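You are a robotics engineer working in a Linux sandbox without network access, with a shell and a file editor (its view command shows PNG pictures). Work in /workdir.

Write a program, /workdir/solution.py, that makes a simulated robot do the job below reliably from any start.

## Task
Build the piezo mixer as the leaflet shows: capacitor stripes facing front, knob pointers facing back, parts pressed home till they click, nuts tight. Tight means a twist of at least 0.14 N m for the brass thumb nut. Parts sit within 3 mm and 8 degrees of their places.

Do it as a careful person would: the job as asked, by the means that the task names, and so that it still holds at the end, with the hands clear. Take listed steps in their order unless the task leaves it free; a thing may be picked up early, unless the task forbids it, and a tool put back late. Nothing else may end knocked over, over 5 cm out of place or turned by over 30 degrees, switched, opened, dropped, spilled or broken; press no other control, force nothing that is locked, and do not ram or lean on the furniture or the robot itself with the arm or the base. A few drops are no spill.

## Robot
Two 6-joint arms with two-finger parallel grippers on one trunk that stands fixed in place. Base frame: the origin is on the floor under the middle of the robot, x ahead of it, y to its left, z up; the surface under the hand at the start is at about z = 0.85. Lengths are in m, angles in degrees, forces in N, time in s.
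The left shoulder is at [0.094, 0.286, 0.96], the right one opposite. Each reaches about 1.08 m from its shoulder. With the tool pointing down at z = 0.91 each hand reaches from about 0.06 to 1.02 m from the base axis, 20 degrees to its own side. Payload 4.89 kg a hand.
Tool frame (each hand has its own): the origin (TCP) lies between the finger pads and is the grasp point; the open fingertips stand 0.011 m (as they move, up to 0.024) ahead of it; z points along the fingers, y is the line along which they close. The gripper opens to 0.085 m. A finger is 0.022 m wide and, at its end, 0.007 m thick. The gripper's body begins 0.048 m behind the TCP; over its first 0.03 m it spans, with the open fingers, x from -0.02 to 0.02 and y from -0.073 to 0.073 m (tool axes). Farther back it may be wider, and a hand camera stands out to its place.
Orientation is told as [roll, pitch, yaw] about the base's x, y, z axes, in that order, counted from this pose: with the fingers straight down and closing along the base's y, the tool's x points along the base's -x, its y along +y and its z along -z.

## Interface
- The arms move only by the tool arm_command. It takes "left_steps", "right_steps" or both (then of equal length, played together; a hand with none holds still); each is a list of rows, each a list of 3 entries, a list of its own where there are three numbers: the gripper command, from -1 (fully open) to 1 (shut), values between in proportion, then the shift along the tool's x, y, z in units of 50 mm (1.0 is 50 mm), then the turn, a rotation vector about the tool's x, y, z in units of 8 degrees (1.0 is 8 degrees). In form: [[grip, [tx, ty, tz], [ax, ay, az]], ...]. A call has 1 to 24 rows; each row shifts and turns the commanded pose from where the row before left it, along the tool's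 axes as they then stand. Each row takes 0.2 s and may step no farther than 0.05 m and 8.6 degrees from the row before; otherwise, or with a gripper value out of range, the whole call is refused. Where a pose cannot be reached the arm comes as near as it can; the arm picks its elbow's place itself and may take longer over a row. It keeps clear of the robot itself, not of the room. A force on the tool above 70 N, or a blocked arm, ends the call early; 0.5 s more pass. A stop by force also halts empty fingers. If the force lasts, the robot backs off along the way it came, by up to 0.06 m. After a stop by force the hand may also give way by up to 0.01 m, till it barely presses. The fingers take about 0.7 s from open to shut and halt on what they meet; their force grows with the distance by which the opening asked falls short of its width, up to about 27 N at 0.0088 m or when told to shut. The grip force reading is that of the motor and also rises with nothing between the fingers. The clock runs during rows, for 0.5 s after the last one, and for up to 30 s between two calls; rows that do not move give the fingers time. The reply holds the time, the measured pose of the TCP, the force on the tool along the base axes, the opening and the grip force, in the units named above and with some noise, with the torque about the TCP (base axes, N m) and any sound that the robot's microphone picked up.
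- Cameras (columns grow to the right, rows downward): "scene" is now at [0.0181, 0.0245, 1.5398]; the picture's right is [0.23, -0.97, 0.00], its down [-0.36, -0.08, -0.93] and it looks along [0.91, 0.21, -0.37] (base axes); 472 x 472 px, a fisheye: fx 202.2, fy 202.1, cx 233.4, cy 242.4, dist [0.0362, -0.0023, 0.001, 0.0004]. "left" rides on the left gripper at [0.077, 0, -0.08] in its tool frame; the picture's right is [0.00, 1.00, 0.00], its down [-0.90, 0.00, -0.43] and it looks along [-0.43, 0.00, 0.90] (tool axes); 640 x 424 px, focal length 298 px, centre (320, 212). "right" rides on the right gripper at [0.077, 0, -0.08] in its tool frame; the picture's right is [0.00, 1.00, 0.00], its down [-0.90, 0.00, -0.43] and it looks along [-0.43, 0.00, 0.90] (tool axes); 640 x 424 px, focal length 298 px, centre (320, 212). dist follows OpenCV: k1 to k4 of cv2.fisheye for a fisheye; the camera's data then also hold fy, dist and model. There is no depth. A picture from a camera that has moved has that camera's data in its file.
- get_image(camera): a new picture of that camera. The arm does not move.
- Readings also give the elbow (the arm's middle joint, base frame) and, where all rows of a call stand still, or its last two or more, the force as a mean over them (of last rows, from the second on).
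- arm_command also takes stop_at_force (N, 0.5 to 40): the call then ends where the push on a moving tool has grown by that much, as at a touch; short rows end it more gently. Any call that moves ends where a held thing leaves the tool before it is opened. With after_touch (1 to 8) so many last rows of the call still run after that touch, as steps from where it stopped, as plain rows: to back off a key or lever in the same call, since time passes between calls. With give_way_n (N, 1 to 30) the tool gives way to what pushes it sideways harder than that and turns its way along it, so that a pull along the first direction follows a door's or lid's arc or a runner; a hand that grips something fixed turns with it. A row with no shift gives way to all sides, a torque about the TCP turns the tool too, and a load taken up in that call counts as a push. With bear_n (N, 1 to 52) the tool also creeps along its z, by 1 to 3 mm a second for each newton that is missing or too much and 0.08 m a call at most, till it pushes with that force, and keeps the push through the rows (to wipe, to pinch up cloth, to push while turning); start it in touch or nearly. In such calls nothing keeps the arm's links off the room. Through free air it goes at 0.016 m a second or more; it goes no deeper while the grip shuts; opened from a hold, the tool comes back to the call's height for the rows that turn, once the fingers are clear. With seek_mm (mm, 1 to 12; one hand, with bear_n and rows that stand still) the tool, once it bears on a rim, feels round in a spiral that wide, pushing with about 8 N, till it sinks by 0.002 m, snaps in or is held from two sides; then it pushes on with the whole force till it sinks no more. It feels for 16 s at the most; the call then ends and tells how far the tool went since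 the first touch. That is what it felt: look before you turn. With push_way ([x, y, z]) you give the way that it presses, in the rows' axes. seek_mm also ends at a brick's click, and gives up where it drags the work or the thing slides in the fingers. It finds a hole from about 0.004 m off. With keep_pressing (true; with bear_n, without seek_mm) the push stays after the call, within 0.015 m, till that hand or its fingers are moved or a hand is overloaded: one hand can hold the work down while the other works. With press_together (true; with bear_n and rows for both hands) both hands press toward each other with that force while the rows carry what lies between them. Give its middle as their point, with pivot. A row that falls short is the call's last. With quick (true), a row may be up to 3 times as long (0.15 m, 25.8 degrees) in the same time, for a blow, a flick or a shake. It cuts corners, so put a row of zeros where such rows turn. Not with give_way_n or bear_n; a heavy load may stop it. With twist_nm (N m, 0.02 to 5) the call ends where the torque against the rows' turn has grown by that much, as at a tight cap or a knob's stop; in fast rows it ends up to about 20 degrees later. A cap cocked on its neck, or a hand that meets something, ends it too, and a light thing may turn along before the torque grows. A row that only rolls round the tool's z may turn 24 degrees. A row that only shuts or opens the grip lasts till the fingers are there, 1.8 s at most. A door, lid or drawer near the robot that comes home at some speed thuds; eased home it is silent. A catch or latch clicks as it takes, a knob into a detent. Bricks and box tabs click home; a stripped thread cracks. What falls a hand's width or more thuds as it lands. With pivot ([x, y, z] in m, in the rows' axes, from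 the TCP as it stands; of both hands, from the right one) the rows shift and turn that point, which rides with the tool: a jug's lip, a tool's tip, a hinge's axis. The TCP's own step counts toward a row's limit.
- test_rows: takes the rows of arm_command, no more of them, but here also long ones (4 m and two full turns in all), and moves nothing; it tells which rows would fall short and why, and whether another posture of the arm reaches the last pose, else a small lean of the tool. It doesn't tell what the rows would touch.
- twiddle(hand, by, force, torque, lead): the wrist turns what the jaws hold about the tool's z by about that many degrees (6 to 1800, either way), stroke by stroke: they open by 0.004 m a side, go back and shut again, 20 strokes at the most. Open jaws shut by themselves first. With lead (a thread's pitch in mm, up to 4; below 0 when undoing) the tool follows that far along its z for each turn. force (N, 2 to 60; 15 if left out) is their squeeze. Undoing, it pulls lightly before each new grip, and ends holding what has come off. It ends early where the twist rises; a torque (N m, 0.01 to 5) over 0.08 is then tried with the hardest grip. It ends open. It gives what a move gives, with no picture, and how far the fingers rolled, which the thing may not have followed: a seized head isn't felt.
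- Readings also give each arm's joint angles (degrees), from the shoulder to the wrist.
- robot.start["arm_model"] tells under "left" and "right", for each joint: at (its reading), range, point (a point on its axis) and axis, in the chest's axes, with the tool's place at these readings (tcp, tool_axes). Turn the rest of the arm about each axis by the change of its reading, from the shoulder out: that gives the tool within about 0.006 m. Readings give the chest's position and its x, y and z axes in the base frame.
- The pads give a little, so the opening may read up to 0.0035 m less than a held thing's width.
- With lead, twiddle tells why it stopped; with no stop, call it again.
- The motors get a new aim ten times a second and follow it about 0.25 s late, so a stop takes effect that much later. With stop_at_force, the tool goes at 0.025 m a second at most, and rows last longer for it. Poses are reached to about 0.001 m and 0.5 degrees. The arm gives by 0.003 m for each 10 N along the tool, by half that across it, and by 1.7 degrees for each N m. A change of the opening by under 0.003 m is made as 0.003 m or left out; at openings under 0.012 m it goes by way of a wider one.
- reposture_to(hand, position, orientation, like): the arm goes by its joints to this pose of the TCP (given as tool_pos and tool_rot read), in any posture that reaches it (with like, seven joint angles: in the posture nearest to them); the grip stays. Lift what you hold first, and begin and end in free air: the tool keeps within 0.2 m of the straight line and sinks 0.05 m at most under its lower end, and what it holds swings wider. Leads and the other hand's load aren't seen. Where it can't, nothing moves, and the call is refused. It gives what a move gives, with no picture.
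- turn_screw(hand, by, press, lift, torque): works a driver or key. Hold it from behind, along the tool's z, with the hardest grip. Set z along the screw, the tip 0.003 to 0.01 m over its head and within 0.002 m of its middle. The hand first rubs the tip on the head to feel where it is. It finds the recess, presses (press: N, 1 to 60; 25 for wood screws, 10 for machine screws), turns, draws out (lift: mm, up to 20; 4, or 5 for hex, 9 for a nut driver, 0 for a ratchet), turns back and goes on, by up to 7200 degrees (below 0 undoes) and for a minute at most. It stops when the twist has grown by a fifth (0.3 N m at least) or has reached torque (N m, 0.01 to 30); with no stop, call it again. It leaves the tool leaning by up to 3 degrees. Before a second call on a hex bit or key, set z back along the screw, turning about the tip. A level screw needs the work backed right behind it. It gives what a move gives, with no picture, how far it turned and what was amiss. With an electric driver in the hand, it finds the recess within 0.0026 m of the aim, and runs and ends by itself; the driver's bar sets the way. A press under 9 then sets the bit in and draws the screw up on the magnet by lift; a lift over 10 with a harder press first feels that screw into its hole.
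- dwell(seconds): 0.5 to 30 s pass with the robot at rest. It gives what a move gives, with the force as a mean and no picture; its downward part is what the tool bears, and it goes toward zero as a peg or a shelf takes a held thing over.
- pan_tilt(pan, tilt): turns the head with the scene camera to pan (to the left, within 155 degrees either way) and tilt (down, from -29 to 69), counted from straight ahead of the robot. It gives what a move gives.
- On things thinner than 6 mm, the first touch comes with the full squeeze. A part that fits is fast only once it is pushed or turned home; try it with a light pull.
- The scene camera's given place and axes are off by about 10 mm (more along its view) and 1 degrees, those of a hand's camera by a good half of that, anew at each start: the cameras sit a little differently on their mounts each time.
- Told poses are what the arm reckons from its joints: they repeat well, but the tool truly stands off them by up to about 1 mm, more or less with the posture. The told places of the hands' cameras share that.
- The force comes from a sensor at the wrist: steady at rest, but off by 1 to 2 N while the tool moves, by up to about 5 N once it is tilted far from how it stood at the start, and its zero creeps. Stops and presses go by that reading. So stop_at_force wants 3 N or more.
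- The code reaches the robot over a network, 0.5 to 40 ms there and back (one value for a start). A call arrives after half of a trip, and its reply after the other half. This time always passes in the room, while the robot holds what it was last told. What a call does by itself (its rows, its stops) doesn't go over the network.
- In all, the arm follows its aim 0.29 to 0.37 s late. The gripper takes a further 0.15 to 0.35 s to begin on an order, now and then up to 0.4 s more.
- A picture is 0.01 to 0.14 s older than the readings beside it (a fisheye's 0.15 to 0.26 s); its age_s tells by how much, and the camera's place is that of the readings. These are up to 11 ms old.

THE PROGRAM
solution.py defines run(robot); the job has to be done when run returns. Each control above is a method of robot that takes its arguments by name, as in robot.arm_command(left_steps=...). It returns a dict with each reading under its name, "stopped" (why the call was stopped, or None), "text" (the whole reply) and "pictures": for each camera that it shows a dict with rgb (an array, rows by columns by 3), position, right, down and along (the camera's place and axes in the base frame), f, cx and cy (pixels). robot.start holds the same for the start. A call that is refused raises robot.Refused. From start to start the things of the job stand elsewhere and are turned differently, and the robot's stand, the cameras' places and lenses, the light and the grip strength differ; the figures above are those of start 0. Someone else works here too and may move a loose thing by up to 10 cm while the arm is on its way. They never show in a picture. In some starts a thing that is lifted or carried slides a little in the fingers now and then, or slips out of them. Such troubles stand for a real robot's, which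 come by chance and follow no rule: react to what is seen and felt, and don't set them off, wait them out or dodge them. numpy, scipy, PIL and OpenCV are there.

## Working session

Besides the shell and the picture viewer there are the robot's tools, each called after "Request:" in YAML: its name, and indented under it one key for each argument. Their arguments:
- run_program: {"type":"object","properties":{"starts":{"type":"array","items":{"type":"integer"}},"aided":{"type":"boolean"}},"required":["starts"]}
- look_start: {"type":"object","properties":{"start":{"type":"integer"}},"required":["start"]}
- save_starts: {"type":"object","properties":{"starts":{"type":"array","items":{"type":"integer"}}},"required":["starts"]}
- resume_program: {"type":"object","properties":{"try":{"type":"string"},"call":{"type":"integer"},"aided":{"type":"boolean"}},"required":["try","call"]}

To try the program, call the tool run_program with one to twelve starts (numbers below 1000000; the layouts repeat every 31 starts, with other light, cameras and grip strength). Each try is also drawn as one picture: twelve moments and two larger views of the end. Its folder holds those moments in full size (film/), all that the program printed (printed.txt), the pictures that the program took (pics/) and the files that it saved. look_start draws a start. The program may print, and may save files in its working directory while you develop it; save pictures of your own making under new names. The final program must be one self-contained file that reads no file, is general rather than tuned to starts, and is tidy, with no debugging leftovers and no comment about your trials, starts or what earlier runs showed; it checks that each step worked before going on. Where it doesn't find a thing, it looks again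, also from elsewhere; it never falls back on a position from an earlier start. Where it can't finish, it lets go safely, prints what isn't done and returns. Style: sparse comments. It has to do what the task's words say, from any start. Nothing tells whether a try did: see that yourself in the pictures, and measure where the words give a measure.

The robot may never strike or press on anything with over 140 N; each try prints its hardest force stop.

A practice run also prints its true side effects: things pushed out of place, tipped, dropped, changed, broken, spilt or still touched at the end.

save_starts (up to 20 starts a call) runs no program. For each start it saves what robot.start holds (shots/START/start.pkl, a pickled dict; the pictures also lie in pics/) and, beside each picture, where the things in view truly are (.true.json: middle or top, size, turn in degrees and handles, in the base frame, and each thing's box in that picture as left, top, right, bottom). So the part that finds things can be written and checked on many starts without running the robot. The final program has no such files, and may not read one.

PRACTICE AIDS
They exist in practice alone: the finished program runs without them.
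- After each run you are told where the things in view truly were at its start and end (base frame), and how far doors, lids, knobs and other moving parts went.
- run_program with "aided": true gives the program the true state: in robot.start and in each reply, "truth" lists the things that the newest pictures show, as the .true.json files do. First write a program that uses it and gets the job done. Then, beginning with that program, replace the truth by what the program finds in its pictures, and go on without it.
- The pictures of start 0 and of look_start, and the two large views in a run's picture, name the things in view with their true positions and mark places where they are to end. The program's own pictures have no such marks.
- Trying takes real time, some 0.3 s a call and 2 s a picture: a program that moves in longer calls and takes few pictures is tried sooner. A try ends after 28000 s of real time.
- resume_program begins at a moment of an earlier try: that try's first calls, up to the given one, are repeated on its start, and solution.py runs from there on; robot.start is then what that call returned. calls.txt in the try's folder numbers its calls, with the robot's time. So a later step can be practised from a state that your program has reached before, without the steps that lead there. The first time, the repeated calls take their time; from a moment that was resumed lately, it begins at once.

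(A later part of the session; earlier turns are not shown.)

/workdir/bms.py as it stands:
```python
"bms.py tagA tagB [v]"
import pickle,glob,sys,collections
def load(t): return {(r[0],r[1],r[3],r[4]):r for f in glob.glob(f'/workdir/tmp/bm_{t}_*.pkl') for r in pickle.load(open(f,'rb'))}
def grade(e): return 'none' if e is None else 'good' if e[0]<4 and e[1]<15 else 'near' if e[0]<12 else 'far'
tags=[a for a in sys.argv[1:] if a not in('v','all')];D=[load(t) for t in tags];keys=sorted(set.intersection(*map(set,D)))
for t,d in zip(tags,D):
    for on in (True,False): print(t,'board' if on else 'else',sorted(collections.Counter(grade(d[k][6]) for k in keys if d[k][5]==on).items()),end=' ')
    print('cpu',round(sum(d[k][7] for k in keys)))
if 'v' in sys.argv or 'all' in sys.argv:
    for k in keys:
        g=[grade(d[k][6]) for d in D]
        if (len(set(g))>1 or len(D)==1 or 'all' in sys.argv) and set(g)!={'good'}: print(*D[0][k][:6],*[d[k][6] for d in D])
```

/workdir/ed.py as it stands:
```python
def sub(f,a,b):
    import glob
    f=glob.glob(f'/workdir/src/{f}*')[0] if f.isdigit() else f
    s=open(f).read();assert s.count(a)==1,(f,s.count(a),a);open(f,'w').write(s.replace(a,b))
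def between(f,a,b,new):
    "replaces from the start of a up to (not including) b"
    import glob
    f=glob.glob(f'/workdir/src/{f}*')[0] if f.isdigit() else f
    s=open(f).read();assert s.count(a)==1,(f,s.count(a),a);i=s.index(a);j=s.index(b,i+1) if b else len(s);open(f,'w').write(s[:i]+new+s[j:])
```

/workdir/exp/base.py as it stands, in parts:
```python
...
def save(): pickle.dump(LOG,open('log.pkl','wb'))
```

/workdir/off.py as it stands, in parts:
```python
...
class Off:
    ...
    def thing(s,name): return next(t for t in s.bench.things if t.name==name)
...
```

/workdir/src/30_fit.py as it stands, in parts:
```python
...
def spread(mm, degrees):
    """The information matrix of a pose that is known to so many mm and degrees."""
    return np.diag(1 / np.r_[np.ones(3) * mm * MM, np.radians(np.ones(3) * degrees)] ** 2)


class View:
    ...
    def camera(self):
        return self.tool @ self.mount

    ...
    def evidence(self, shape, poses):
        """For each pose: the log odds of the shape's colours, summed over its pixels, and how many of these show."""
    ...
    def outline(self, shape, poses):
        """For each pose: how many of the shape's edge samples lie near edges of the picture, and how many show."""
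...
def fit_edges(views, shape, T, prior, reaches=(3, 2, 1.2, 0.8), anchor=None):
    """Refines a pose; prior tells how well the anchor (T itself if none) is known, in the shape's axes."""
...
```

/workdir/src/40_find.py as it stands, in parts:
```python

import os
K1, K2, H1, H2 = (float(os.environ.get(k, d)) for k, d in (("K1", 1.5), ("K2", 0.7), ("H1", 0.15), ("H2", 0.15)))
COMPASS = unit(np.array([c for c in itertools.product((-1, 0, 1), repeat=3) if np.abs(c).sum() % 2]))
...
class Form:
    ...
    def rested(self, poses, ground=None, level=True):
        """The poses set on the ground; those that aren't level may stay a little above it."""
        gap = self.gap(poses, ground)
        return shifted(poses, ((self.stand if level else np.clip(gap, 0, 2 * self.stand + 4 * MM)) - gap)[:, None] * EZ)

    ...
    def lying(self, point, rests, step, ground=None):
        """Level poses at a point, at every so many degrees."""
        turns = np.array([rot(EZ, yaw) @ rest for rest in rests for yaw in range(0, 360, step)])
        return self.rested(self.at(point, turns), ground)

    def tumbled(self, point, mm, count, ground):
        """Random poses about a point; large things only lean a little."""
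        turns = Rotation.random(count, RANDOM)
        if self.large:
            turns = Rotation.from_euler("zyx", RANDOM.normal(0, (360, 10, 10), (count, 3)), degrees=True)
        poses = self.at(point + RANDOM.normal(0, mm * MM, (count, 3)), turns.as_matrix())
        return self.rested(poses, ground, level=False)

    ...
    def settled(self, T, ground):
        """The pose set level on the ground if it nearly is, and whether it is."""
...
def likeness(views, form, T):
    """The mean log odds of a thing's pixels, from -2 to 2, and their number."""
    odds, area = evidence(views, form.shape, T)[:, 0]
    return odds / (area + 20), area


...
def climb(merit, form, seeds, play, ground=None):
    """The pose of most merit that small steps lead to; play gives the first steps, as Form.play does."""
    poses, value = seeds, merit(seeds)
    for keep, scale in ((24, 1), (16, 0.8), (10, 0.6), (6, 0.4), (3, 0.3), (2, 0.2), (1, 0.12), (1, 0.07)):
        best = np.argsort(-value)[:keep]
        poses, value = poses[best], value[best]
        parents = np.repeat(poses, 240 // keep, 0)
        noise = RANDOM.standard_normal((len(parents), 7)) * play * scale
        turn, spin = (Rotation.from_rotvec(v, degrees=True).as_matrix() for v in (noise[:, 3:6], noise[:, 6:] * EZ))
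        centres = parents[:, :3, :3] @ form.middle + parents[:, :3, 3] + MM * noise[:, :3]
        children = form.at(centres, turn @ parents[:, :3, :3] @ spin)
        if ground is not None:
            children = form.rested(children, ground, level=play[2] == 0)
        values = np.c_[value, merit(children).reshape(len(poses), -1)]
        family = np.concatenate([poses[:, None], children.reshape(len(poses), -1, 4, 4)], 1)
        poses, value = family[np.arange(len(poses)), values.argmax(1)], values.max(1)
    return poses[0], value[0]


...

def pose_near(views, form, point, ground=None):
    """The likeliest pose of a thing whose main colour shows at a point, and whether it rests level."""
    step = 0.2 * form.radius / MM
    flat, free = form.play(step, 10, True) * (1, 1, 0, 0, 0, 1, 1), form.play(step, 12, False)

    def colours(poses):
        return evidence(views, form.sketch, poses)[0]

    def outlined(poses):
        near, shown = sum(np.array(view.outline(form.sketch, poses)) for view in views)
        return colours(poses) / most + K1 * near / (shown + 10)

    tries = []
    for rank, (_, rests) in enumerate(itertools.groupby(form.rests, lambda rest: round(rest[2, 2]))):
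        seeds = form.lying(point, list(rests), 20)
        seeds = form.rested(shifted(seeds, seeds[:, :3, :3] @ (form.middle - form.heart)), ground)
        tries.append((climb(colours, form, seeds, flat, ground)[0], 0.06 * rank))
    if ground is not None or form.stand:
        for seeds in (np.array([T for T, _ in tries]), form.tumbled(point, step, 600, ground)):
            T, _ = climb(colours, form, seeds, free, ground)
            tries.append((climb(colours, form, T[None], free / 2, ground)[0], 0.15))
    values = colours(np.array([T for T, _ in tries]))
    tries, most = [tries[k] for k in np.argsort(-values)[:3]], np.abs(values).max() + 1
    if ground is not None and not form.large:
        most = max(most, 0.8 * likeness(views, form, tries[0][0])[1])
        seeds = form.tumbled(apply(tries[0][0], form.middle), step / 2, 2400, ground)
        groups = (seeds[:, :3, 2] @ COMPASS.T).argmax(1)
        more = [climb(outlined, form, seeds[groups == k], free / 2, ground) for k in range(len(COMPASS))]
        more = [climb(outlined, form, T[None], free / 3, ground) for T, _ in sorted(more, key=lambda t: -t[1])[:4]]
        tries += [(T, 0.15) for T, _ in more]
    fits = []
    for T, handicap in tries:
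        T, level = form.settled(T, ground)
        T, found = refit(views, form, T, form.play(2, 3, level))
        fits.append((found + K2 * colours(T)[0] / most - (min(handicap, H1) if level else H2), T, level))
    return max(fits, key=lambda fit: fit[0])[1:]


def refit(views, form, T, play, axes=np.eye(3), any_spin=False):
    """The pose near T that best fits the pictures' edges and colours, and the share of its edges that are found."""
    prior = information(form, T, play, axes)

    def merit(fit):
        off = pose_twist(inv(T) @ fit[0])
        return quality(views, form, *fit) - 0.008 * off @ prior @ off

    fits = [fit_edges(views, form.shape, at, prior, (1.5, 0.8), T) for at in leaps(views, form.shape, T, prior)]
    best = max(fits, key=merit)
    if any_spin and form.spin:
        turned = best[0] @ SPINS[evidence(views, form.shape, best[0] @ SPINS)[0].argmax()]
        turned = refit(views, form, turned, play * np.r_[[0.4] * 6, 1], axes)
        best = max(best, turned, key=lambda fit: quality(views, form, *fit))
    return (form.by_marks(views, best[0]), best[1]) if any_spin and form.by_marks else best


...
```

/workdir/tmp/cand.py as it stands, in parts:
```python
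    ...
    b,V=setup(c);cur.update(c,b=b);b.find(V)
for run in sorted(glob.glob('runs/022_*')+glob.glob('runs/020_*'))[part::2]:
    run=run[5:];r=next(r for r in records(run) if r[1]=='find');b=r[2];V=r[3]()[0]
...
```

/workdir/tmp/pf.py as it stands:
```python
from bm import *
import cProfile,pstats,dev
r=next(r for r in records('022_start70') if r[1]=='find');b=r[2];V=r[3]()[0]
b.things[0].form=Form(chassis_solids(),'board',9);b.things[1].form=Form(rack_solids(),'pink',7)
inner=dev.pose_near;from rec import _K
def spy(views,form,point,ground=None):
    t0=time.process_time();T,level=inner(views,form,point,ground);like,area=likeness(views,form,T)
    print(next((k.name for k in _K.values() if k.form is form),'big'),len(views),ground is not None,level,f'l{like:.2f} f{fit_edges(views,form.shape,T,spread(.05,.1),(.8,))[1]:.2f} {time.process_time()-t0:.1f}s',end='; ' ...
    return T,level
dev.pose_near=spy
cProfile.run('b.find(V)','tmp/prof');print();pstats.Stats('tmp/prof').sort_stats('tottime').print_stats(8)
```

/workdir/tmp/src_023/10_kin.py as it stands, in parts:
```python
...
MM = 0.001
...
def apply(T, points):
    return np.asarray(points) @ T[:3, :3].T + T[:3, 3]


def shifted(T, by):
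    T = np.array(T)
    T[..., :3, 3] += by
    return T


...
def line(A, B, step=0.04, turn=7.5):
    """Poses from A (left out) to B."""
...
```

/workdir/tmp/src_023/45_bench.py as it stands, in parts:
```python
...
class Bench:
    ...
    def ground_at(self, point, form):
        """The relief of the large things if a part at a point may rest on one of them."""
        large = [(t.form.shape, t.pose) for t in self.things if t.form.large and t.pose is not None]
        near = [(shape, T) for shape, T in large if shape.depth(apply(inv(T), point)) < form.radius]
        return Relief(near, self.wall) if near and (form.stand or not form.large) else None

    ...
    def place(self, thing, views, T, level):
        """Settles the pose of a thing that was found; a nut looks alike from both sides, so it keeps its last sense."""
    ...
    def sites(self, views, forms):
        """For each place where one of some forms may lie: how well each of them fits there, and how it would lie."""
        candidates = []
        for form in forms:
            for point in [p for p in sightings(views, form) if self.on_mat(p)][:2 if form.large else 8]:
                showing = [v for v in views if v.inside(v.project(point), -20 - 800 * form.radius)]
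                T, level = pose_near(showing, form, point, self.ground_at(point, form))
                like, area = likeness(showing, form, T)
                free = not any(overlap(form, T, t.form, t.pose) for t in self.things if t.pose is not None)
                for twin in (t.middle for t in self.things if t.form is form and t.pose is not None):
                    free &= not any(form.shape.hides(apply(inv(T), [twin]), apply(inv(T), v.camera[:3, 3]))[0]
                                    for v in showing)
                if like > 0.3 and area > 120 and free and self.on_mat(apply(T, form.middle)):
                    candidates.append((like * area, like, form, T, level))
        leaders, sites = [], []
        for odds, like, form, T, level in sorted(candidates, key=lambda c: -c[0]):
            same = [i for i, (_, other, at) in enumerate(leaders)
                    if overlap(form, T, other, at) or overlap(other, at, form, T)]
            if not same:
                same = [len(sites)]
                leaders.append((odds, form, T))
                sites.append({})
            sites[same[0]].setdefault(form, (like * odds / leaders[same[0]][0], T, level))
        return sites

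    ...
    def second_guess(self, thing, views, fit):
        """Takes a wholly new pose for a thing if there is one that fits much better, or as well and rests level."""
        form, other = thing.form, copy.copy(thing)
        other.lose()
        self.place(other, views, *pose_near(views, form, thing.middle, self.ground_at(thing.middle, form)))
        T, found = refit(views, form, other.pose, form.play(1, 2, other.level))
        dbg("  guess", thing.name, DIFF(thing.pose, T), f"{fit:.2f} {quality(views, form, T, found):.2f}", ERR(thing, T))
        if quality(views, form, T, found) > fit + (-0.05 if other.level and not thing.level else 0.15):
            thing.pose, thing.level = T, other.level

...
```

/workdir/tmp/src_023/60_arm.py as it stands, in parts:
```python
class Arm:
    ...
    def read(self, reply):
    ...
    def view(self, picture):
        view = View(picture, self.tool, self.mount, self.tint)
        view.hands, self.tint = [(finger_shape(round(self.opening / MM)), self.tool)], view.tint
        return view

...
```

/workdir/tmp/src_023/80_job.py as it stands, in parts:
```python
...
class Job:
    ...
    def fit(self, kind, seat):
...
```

```bash
cd /workdir && export OMP_NUM_THREADS=1 PYTHONPATH=/workdir:$PYTHONPATH && python - <<'E'
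from ed import *
between('40','import os\n','COMPASS','')
between('40','def pose_near(','def refit(','''def pose_near(views, form, point, ground=None):
    """The likeliest pose of a thing whose colour shows at a point, its share of edges found, and whether it's level."""
    step = 0.2 * form.radius / MM
    flat, free = form.play(step, 10, True) * (1, 1, 0, 0, 0, 1, 1), form.play(step, 12, False)

    def colours(poses):
        return evidence(views, form.sketch, poses)[0]

    def judged(T, handicap):
        T, level = form.settled(T, ground)
        T, found = refit(views, form, T, form.play(2, 3, level))
        return found + 0.7 * colours(T)[0] / most - (handicap if level else 0.15), T, found, level

    tries = []
    for rank, (_, rests) in enumerate(itertools.groupby(form.rests, lambda rest: round(rest[2, 2]))):
        seeds = form.lying(point, list(rests), 20)
        seeds = form.rested(shifted(seeds, seeds[:, :3, :3] @ (form.middle - form.heart)), ground)
        tries.append((*climb(colours, form, seeds, flat, ground), 0.06 * rank))
    if ground is not None or form.stand:
        for seeds in (np.array([T for T, _, _ in tries]), form.tumbled(point, step, 600, ground)):
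            T, _ = climb(colours, form, seeds, free, ground)
            tries.append((*climb(colours, form, T[None], free / 2, ground), 0.15))
    tries.sort(key=lambda t: -t[1])
    like, area = likeness(views, form, tries[0][0])
    most = max(abs(tries[0][1]), 0.8 * area) + 1
    best = max((judged(T, handicap) for T, _, handicap in tries[:3]), key=lambda fit: fit[0])
    if ground is not None and not form.large and like > 0 and best[2] < 0.6 + 0.2 * (not best[3]):
        more = [judged(T, 0.15) for T in by_outline(views, form, tries[0][0], step, ground)]
        best = max(best, *more, key=lambda fit: fit[0])
    return best[1:]


def by_outline(views, form, T, step, ground):
    """A few poses near T, turned any way, that suit the edges of the nearest views as well as their colours."""
    middle, play = apply(T, form.middle), form.play(step, 12, False)
    views = sorted(views, key=lambda view: np.linalg.norm(view.camera[:3, 3] - middle))[:2]
    like, area = likeness(views, form, T)

    def merit(poses):
        near, shown = sum(np.array(view.outline(form.sketch, poses)) for view in views)
        return evidence(views, form.sketch, poses)[0] / (max(like, 0.8) * area + 1) + 1.5 * near / (shown + 10)

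    seeds = form.tumbled(middle, step / 2, 2400, ground)
    groups = (seeds[:, :3, 2] @ COMPASS.T).argmax(1)
    tops = [climb(merit, form, seeds[groups == k], play / 2, ground) for k in range(len(COMPASS))]
    return [climb(merit, form, T[None], play / 3, ground)[0] for T, _ in sorted(tops, key=lambda top: -top[1])[:4]]


''')
sub('40','''The pose of most merit that small steps lead to; play''','''The pose that small steps up in merit lead to, and its merit; play''')
sub('45','T, level = pose_near(showing','T, found, level = pose_near(showing')
sub('45','''        self.place(other, views, *pose_near(views, form, thing.middle, self.ground_at(thing.middle, form)))
''','''        T, _, level = pose_near(views, form, thing.middle, self.ground_at(thing.middle, form))
        self.place(other, views, T, level)
''')
s=open('tmp/cand.py').read().replace("T,level=inner(views,form,point,ground);like,area=likeness(views,form,T)\n    found=fit_edges(views,form.shape,T,spread(.05,.1),(.8,))[1]","T,found,level=inner(views,form,point,ground);like,area=likeness(views,form,T)").replace("return T,level","return T,found,level")
open('tmp/cand.py','w').write(s)
s=open('tmp/pf.py').read().replace("T,level=inner","T,found,level=inner").replace("return T,level","return T,found,level")
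open('tmp/pf.py','w').write(s)
E
cat dev.py | head -30; time python tmp/pf.py
```

```text
import glob,sys,pickle,time
for _f in sorted(glob.glob('/workdir/src/*.py')): exec(compile(open(_f).read(),_f,'exec'))
from ld import load,bgr,calls,pics
from mont import mont
np.set_printoptions(precision=2,suppress=True,linewidth=160)
def draw(view,items,scale=3,crop=True,margin=15,gain=None):
    im=view.rgb[:,:,::-1]
    im=np.clip(im*(gain or 1),0,255).astype('u1')
    im=cv2.resize(im,None,fx=scale,fy=scale,interpolation=cv2.INTER_CUBIC);A=[]
    for shape,T in items:
        idx=view.edge_samples(shape,T);px=view.project(apply(T,shape.edges[idx,:3]));A.append(px)
        for u,v in (px+.5)*scale-.5: cv2.circle(im,(int(round(u)),int(round(v))),0 if scale<3 else 1,(255,0,255),-1)
    A=np.concatenate(A)
    if crop and len(A):
        a=np.maximum((A.min(0)-margin)*scale,0).astype(int);b=((A.max(0)+margin)*scale).astype(int);im=im[a[1]:b[1],a[0]:b[0]]
    return im
def fitdims(views,Ts,solids,which,reach=1.5,step=1.0):
    """per solid: refit bounding extents; prints new (cx,cy,w,d,low,high)"""
    for it,r in enumerate((reach*2,reach,reach,reach*.6)):
        sh=Shape(solids,step,20);N={i:[np.eye(6)*1e7,np.zeros(6),0] for i in which}
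        for v,T in zip(views,Ts):
            idx=v.edge_samples(sh,T)
            if len(idx)<5: continue
            off,w,J=v.match(sh,T,idx,r);w=w/(1+(off/(.6*r))**2)**2
            for i in which:
                m=sh.edge_of[idx]==i;s=solids[i]
                Jl=J[m,:3]@(inv(v.camera)@T@s.at)[:3,:3];P=apply(inv(s.at),sh.edges[idx[m],:3])
                lo=np.r_[s.outline.min(0),s.low];hi=np.r_[s.outline.max(0),s.high];t=(P-lo)/(hi-lo)
                if s.flat: t[:,2]=1
                K=np.c_[Jl*(1-t),Jl*t];N[i][0]+=K.T*w[m]@K;N[i][1]+=K.T@(w[m]*off[m]);N[i][2]+=w[m].sum()
big 7 False True l1.38 f0.58 2.5s; big 5 False True l0.39 f0.31 1.9s; big 6 False True l1.66 f0.52 0.5s; panel 7 True True l1.84 f0.70 2.7s; panel 7 False False l1.36 f0.24 3.2s; battery 7 False True l1.34 f0.65 0.5s; battery 4 False True l0.77 f0.25 0.2s; battery 6 False True l1.09 f0.29 0.3s; battery 5 False True l-0.55 f0.32 0.5s; battery 7 False True l-0.60 f0.28 0.4s; battery 5 False True l0.68 f0.22 0.4s; battery 7 True True l-1.73 f0.22 1.2s; battery 7 True False l-1.28 f0.37 0.9s; capacitor 5 True True l0.80 f0.80 0.7s; capacitor 6 True True l0.56 f0.82 0.9s; capacitor 7 False True l-0.19 f0.33 0.6s; capacitor 5 False True l1.08 f0.38 0.4s; capacitor 7 False True l-0.37 f0.41 0.6s; capacitor 6 True False l0.56 f0.82 2.9s; capacitor 7 False True l-0.83 f0.41 0.6s; capacitor 7 False True l0.62 f0.61 0.8s; module 5 False True l1.82 f0.74 0.4s; red card 3 False True l1.63 f0.77 0.2s; red card 7 False True l-0.07 f0.21 0.6s; red card 5 False True l0.52 f0.16 0.4s; yellow card 4 False True l1.49 f0.73 0.3s; yellow card 7 False True l-0.11 f0.22 0.5s; yellow card 7 False True l-0.65 f0.20 0.6s; yellow card 6 False True l-0.29 f0.21 0.5s; yellow card 6 False True l-0.40 f0.27 0.4s; yellow card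 6 False True l-0.49 f0.18 0.4s; yellow card 5 False True l-0.18 f0.64 0.4s; yellow card 5 False True l0.27 f0.63 0.4s; green card 5 False True l1.66 f0.63 0.4s; green card 7 False True l-0.25 f0.24 0.6s; green card 7 True False l-0.66 f0.30 1.1s; green card 4 False True l0.19 f0.73 0.3s; green card 7 True False l-1.03 f0.34 1.4s; green card 7 True False l-0.62 f0.34 1.2s; green card 3 False True l0.24 f0.78 0.3s; blue card 5 False True l1.19 f0.64 0.4s; blue card 7 False True l-0.41 f0.19 0.6s; blue card 7 True False l-1.63 f0.32 1.0s; nut 7 False True l1.60 f0.65 0.3s; nut 5 False True l1.61 f0.72 0.2s; nut 6 False True l1.55 f0.67 0.2s; nut 6 False True l1.65 f0.69 0.2s; nut 7 False True l1.05 f0.54 0.2s; nut 4 False True l1.11 f0.42 0.2s; nut 5 False True l0.53 f0.48 0.2s; nut 5 False True l0.29 f0.36 0.3s; red knob 7 False True l1.68 f0.64 0.5s; red knob 3 False True l1.80 f0.32 0.2s; red knob 5 False True l0.34 f0.15 0.4s; yellow knob 7 False True l1.71 f0.66 0.5s; yellow knob 7 False True l1.04 f0.45 0.5s; yellow knob 6 False True l1.06 f0.48 0.4s; yellow knob 6 False True l0.98 f0.51 0.4s; yellow knob 5 False True l0.88 f0.48 0.3s; yellow knob 4 False True l1.63 f0.50 0.3s; yellow knob 4 False True l1.69 f0.49 0.4s; yellow knob 5 False True l-0.19 f0.31 0.6s; green knob 7 False True l1.53 f0.61 0.5s; green knob 5 False True l1.79 f0.35 0.4s; green knob 7 True True l-0.19 f0.15 0.8s; green knob 7 True True l-0.15 f0.16 0.8s; green knob 4 False True l-0.18 f0.46 0.4s; green knob 7 True True l-0.47 f0.31 0.9s; green knob 7 True False l-0.25 f0.24 0.9s; green knob 3 False True l-0.25 f0.46 0.2s; blue knob 7 False True l1.61 f0.61 0.5s; blue knob 5 False True l1.53 f0.28 0.5s; blue knob 7 True False l-1.38 f0.39 0.8s; black knob 7 False True l1.54 f0.68 0.6s; black knob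 3 False True l0.21 f0.40 0.4s; black knob 5 False True l0.15 f0.36 0.7s; black knob 5 False True l0.34 f0.40 0.6s; black knob 5 False True l0.20 f0.33 0.6s; black knob 5 False True l-0.15 f0.28 0.5s; black knob 4 False True l0.27 f0.38 0.5s; black knob 7 False True l0.07 f0.25 0.9s; 
Sun Dec 27 09:17:52 2026    tmp/prof

         13121311 function calls (12744774 primitive calls) in 60.027 seconds

   Ordered by: internal time
   List reduced from 391 to 8 due to restriction <8>

   ncalls  tottime  percall  cumtime  percall filename:lineno(function)
    19082   13.139    0.001   21.837    0.001 /workdir/src/30_fit.py:75(evidence)
   808288   12.180    0.000   12.180    0.000 {method 'reduce' of 'numpy.ufunc' objects}
    37951    6.075    0.000   17.099    0.000 /workdir/src/20_shape.py:142(hides)
    19730    3.970    0.000    3.970    0.000 {built-in method numpy._core._multiarray_umath.c_einsum}
    78329    3.796    0.000    3.796    0.000 {method 'take' of 'numpy.ndarray' objects}
     1215    2.180    0.002    4.536    0.004 /workdir/src/30_fit.py:193(merit)
    10880    1.585    0.000    7.983    0.001 /workdir/src/30_fit.py:130(profiles)
    57246    1.565    0.000    1.816    0.000 /workdir/src/30_fit.py:83(<genexpr>)


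real	1m3.673s
user	1m2.723s
sys	0m0.831s
```

```bash
cd /workdir && export OMP_NUM_THREADS=1 PYTHONPATH=/workdir:$PYTHONPATH && time (python bm.py g1 0 2 & python bm.py g1 1 2; wait) && python bms.py old sh ed g1 && python bms.py ed g1 v
```

```text
old board [('far', 8), ('good', 19), ('near', 13), ('none', 5)] old else [('far', 6), ('good', 152), ('near', 19), ('none', 7)] cpu 127
sh board [('far', 8), ('good', 18), ('near', 16), ('none', 3)] sh else [('far', 6), ('good', 156), ('near', 14), ('none', 8)] cpu 153
ed board [('far', 8), ('good', 25), ('near', 10), ('none', 2)] ed else [('far', 5), ('good', 156), ('near', 16), ('none', 7)] cpu 446
g1 board [('far', 6), ('good', 24), ('near', 12), ('none', 3)] g1 else [('far', 7), ('good', 157), ('near', 13), ('none', 7)] cpu 332
ed board [('far', 8), ('good', 25), ('near', 10), ('none', 2)] ed else [('far', 5), ('good', 156), ('near', 16), ('none', 7)] cpu 446
g1 board [('far', 6), ('good', 24), ('near', 12), ('none', 3)] g1 else [('far', 7), ('good', 157), ('near', 13), ('none', 7)] cpu 332
015_start2 153 1 capacitor 180 False (3.5, 1) (4.5, 1)
016_start13 118 2 module 0 False (6.5, 180) (1.2, 4)
016_start14 18 2 capacitor 90 False (8.1, 47) (0.3, 0)
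017_start14 46 2 capacitor 90 False (8.1, 45) (0.8, 0)
017_start14 126 1 capacitor 116 True (2.4, 1) (4.8, 26)
017_start2 107 1 capacitor 90 True (7.9, 0) (1.9, 0)
017_start8 26 1 battery 90 False (9.5, 16) (2.2, 0)
018_start10 210 1 capacitor 111 True (1.3, 8) (2.7, 21)
018_start10 215 2 capacitor 111 True (3.9, 13) (4.5, 16)
018_start13 125 1 capacitor 90 False (7.7, 90) (13.4, 90)
019_start14 55 2 capacitor 90 False (0.4, 0) (3.9, 17)
019_start2 58 2 capacitor 90 False (1.8, 0) (168.7, 50)
020_start45 39 2 capacitor 90 False (0.4, 0) (5.7, 21)
020_start45 199 2 module 1 True (1.6, 1) (8.4, 174)
021_start43 116 2 capacitor 90 True (1.0, 0) None
021_start45 59 2 capacitor 90 False (5.1, 0) (1.6, 1)
021_start45 96 2 capacitor 67 True (95.3, 30) (7.8, 45)
022_start66 96 1 module 0 True (5.0, 173) (2.7, 7)
022_start66 100 2 module 0 True (7.2, 178) (1.4, 12)
023_start107 465 1 green card 37 True (16.3, 85) (3.9, 11)
real	3m22.620s
user	6m37.003s
sys	0m0.876s
```

```bash
cd /workdir && export OMP_NUM_THREADS=1 PYTHONPATH=/workdir:$PYTHONPATH && sed -i "s/glob.glob('runs\/022_\*')+glob.glob('runs\/020_\*')/glob.glob('runs\/022_*')/" tmp/cand.py && time (python tmp/cand.py 0 & python tmp/cand.py 1; wait)
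```

```text
022_start63 41 []
022_start66 52 []
022_start70 51 []
022_start72 51 []
022_start74 56 []
022_start76 61 []
022_start79 50 []
022_start85 49 []
022_start89 39 []
022_start90 48 []
real	7m54.786s
user	15m5.862s
sys	0m6.489s
```

```bash
cd /workdir && export OMP_NUM_THREADS=1 PYTHONPATH=/workdir:$PYTHONPATH && cat > tmp/cp.py <<'E'
import pickle,numpy as np
from PIL import Image, ImageDraw
C=[c for p in (0,1) for c in pickle.load(open(f'tmp/cand_{p}.pkl','rb'))]
# run,n,views,name,found,like,area,d,d2,ground,free,level
im=Image.new('RGB',(1200,600),'white');d=ImageDraw.Draw(im)
for g in (0,1):
    x0=g*600
    for f in (0,.2,.4,.6,.8,1): d.line([x0+30+f*540,10,x0+30+f*540,590],fill='#ddd');d.text((x0+30+f*540,588),str(f),fill='black')
    for l in (-1,-.5,0,.3,.5,1,1.5,2): d.line([x0+30,570-(l+1)*185,x0+570,570-(l+1)*185],fill='#ddd');d.text((x0+5,565-(l+1)*185),str(l),fill='black')
    for c in C:
        if c[9]!=g or not c[10] or c[6]<120 or c[3] in('big','panel'): continue
        col='green' if c[7]<.005 else 'orange' if c[7]<.015 else 'blue' if c[8]<.015 else 'red'
        x,y=x0+30+c[4]*540,570-(max(c[5],-1)+1)*185;d.ellipse([x-2,y-2,x+2,y+2],fill=col)
im.save('tmp/a.png')
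E
python tmp/cp.py
```

```text
(no output)
```

View /workdir/tmp/a.png

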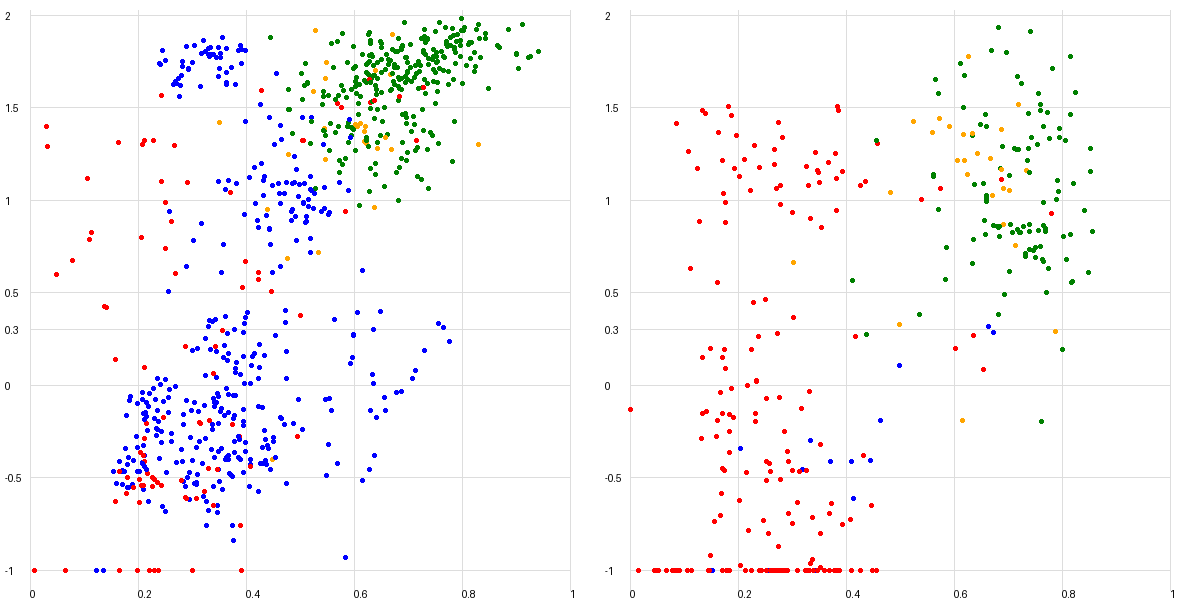

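```bash
cd /workdir && cat src/20_shape.py src/50_room.py | head -330
```

```text
class Solid:
    """A convex prism in mm: an outline in x, y between two heights."""

    def __init__(self, outline, low, high, paint, at=None, seen=True):
        self.outline, self.low, self.high = np.array(outline, float) * MM, low * MM, high * MM
        self.paint, self.seen = paint, seen
        self.at = np.eye(4) if at is None else at
        self.flat = high - low < 0.3

    def moved(self, T):
        twin = copy.copy(self)
        twin.at = T @ self.at
        return twin

    def sides(self):
        a, b = self.outline, np.roll(self.outline, -1, 0)
        return a, b, unit(np.c_[b[:, 1] - a[:, 1], a[:, 0] - b[:, 0], 0 * a[:, 0]])

    def corners(self):
        return apply(self.at, [(x, y, z) for x, y in self.outline for z in (self.low, self.high)])

    def planes(self):
        a, _, n = self.sides()
        every = 3 if len(a) > 12 else 1
        normals = np.r_[n[::every], [EZ, -EZ]]
        offsets = np.r_[dot(n[:, :2], a)[::every] * (0.97 if every > 1 else 1), self.high, -self.low]
        if every > 1:
            offsets[:-2] += 0.03 * normals[:-2, :2] @ a.mean(0)
        normals = normals @ self.at[:3, :3].T
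        planes = np.c_[normals, offsets + normals @ self.at[:3, 3]]
        return planes[np.arange(14) % len(planes)]

    def edges(self, step):
        """Rows of point, direction, both faces' normals, and whether it shows only as an outline."""
        a, b, n = self.sides()
        rows = []

        def add(p, q, n1, n2, only_outline=False):
            count = max(1, round(np.linalg.norm(q - p) / step))
            for t in (np.arange(count) + 0.5) / count:
                rows.append(np.r_[p + t * (q - p), unit(q - p), n1, n2, only_outline])

        for i in range(len(a)):
            add(np.r_[a[i], self.high], np.r_[b[i], self.high], EZ, EZ if self.flat else n[i])
            if not self.flat:
                add(np.r_[b[i], self.low], np.r_[a[i], self.low], -EZ, n[i])
                add(np.r_[a[i], self.low], np.r_[a[i], self.high], n[i - 1], n[i], n[i - 1] @ n[i] > 0.8)
        rows = np.array(rows)
        rows[:, :12] = (rows[:, :12].reshape(-1, 3) @ self.at[:3, :3].T).reshape(-1, 12)
        rows[:, :3] += self.at[:3, 3]
        return rows

    def skin(self, step):
        """Rows of point, normal and area that cover the surface."""
        a, b, n = self.sides()

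        def spread(length):
            count = max(1, round(length / step))
            return (np.arange(count) + 0.5) / count

        rows = []
        if not self.flat:
            every = max(1, min(3, round(step / np.linalg.norm(b[0] - a[0])))) if len(a) > 12 else 1
            for i in range(0, len(a), every):
                along, up = spread(np.linalg.norm(b[i] - a[i])), spread(self.high - self.low)
                area = every * np.linalg.norm(b[i] - a[i]) * (self.high - self.low) / len(along) / len(up)
                rows += [np.r_[a[i] + s * (b[i] - a[i]), self.low + t * (self.high - self.low), n[i], area]
                         for s in along for t in up]
        corner, size = a.min(0), np.ptp(a, axis=0)
        grid = np.array([corner + size * (s, t) for s in spread(size[0]) for t in spread(size[1])])
        area = size.prod() / len(grid)
        for p in grid[(grid @ n[:, :2].T <= dot(n[:, :2], a)).all(1)]:
            rows.append(np.r_[p, self.high, EZ, area])
            if not self.flat:
                rows.append(np.r_[p, self.low, -EZ, area])
        rows = np.array(rows)
        rows[:, :3], rows[:, 3:6] = apply(self.at, rows[:, :3]), rows[:, 3:6] @ self.at[:3, :3].T
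        return rows


def hull(points):
    return cv2.convexHull(np.float32(points))[:, 0]


def box(x, y, width, depth, low, high, paint, **more):
    corners = np.array([(-1, -1), (1, -1), (1, 1), (-1, 1)]) * (width / 2, depth / 2)
    return Solid(corners + (x, y), low, high, paint, **more)


def drum(x, y, across, low, high, paint, corners=None, **more):
    count = corners or (36 if across > 8 else 12)
    turn = (np.arange(count) + 0.5) * 2 * np.pi / count
    outline = np.c_[np.cos(turn), np.sin(turn)] * across / 2 + (x, y)
    return Solid(outline, low, high, paint, **more)


def spot(x, y, across, height, paint):
    return drum(x, y, across, height, height + 0.05, paint)


def patch(x, y, width, depth, height, paint, **more):
    return box(x, y, width, depth, height, height + 0.05, paint, **more)


class Shape:
    """A rigid thing made of solids, with samples of its edges and of its surface."""

    def __init__(self, solids, edge_step=1.5, skin_step=3.0):
        self.solids = solids
        self.all_corners, self.all_planes = [s.corners() for s in solids], np.float32([s.planes() for s in solids])
        self.corners = [c for s, c in zip(solids, self.all_corners) if not s.flat]
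        self.planes = self.all_planes[[not s.flat for s in solids]]
        edges = np.concatenate([s.edges(edge_step * MM) for s in [s for s in solids if s.seen] or solids])
        self.edges = edges[self.depth(edges[:, :3]) > -0.2 * MM]
        skins = [s.skin(skin_step * MM) for s in solids]
        skin_of = np.repeat(np.arange(len(solids)), [len(s) for s in skins])
        self.skin = np.concatenate(skins)
        above = self.skin[:, :3] + 0.02 * MM * self.skin[:, 3:6]
        outside = self.depth(above, self.all_planes) > 0
        self.skin, self.paints = self.skin[outside], np.array([PAINT[s.paint] for s in solids])[skin_of[outside]]
        self.points = self.skin[:, :3]
        self.outer = np.concatenate(self.corners)
        self.middle = (self.outer.min(0) + self.outer.max(0)) / 2
        self.radius = np.linalg.norm(self.outer - self.middle, axis=1).max()

    def drop_covered_skin(self):
        """Keeps only the surface that is open to the sky."""
        free = ~self.hides(self.points + MM * self.skin[:, 3:6], 10 * EZ)
        self.skin, self.paints = self.skin[free], self.paints[free]

    def depth(self, points, planes=None):
        """Signed distance (never too large) from points to the shape."""
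        planes = self.planes if planes is None else planes
        points = np.asarray(points, np.float32)
        nearest = np.full(points.shape[:-1], 1.0, np.float32)
        for p in planes:
            nearest = np.minimum(nearest, (points @ p[:, :3].T - p[:, 3]).max(-1))
        return nearest

    def hides(self, points, eye):
        """Whether the shape lies between each point and the eye."""
        rays = (eye - points).astype(np.float32)
        start = points.astype(np.float32) + unit(rays) * 0.4 * MM
        hidden = np.zeros(len(points), bool)
        aside = np.linalg.norm(np.cross(unit(rays), self.middle - points), axis=1)
        for p in self.planes if (aside < self.radius).any() else ():
            speed = rays @ p[:, :3].T + 1e-12
            t = (p[:, 3] - 0.05 * MM - start @ p[:, :3].T) / speed
            enter = np.where(speed < 0, t, 0).max(1)
            hidden |= enter < np.where(speed > 0, t, 1).min(1)
        return hidden


@functools.cache
def hand_points(opening_mm, shut_mm):
    """Points on the fingertips and on the rest of the hand, in the tool frame."""
    solids = finger_solids(opening_mm * MM, shut_mm * MM)
    tips, rest = Shape(solids[:4], 3, 4), Shape(solids[4:] + body_solids(), 8, 9)
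    return [np.float32(np.concatenate([s.points, s.edges[:, :3], *s.corners])) for s in (tips, rest)]


def arm_points(side, q):
    """Points along the middle of the arm's links."""
    tool, corner = chain(side, q)
    top, elbow, fore, fore_end, knee, wrist = np.moveaxis(corner, 1, 0)
    z, inward = tool[:, :3, 2], unit(knee - fore_end)
    links = ((top, elbow, 5), (fore - 0.035 * inward, fore_end, 10),
             (fore_end - 0.02 * inward, knee + 0.03 * inward, 5),
             (knee, wrist + 0.3 * (wrist - knee), 4), (wrist - 0.03 * z, wrist + 0.11 * z, 4))
    return np.concatenate([np.linspace(a, b, count, axis=1) for a, b, count in links], 1)


class Relief:
    """The heights of everything on the table in cells of 1 mm, and the wall on the left."""

    CORNER, CELLS = np.array([0.1, -0.6]), (1280, 1440)

    def __init__(self, placed, wall):
        self.wall = wall
        height = np.full(self.CELLS, TABLE, np.float32)
        for corners in sorted((apply(T, c) for shape, T in placed for c in shape.corners), key=lambda c: c[:, 2].max()):
            outline = np.rint(hull((corners[:, :2] - self.CORNER)[:, ::-1] / MM - 0.5)).astype(np.int32)
            cv2.fillConvexPoly(height, outline, max(TABLE, corners[:, 2].max()))
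        self.maps = {0: (height, 1)}

    def widened(self, mm):
        if mm not in self.maps:
            cell = 1 if mm < 6 else 2 if mm < 20 else 8
            coarse = cv2.dilate(self.maps[0][0], np.ones((cell, cell), np.uint8), anchor=(0, 0))[::cell, ::cell]
            self.maps[mm] = cv2.dilate(coarse, disc(round(mm / cell))), cell
        return self.maps[mm]

    def under(self, points, mm):
        height, cell = self.widened(mm)
        i, j = (np.clip(((points[..., k] - self.CORNER[k]) / (cell * MM)).astype(np.int32), 0, height.shape[k] - 1)
                for k in (0, 1))
        return height[i, j]

    def above(self, poses, points, mm):
        """For each pose: how far the points stay above all that lies within mm to their side."""
        poses = np.float32(poses).reshape(-1, 4, 4)
        world = points @ poses[:, :3, :3].transpose(0, 2, 1) + poses[:, None, :3, 3]
        clear = (world[..., 2] - self.under(world, mm)).min(1)
        return np.where(world[..., 1].max(1) < self.wall - 5 * MM, clear, -1)

    def arm_clear(self, side, q):
        points = arm_points(side, q)
        return ((points[..., 2] - 0.055 > self.under(points, 48)) & (points[..., 1] < self.wall - 0.055)).all(1)

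    def room_for(self, tools, opening, shut, margin=2):
        """0 where the hand doesn't fit at a tool pose, 1 where it just fits, 2 where it has room to spare."""
        tips, rest = hand_points(round(opening / MM), round(shut / MM))
        fits = self.above(tools, tips, margin) > (margin - 1.5) * MM
        fits &= self.above(tools, rest, 3 * margin) > 1.5 * margin * MM
        room = fits.astype(int)
        if fits.any():
            room[fits] += (self.above(tools[fits], tips, 5) > 0.5 * MM) & (self.above(tools[fits], rest, 12) > 7 * MM)
        return room

    def headroom(self, tools, opening, load=None):
        """How far hand and load stay above what they might brush on their way."""
        fifth = opening / MM / 5
        points = np.concatenate(hand_points(5 * math.ceil(fifth - 0.1), 5 * math.floor(fifth)))[::2]
        return self.above(tools, points if load is None else np.r_[points, np.float32(load)], 12)

    def transit(self, side, start, goal, opening, load=None):
        """Tool poses from one set of joint angles to another, lifted over what lies between."""
        t = np.linspace(0, 1, 61)[:, None]
        ease, bump = np.clip(1.3 * t - 0.15, 0, 1), np.clip(np.minimum(t, 1 - t) / 0.2, 0, 1)
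        needed = np.minimum(15 * MM, self.headroom(chain(side, [start, goal])[0], opening, load).min() - 3 * MM)
        for lift, swing in ((0, 0), (3, 0), (6, 0), (6, 8), (10, 0), (15, 0), (15, 12), (25, 0), (25, 20)):
            q = start + (ease if lift else t) * (goal - start) + bump * (swing * SIDE[side], -lift, 0, -lift, 0, 0)
            tools = chain(side, q)[0]
            if ((q > np.minimum(JOINT_LOW, np.minimum(start, goal)) - 4).all() and self.arm_clear(side, q[4:-4]).all()
                    and self.headroom(tools[2:-2], opening, load).min() > needed):
                return thinned(tools)
        return None


def thinned(tools):
    """Few poses that follow the same way, each within one row of the last."""
    kept = [tools[0]]
    for tool, following in zip(tools[1:], tools[2:]):
        distance, angle = gap_between(kept[-1], following)
        if distance > 0.045 or angle > 8.2:
            kept += line(kept[-1], tool, 0.046, 8.3)
    return kept[1:] + line(kept[-1], tools[-1], 0.046, 8.3)
```

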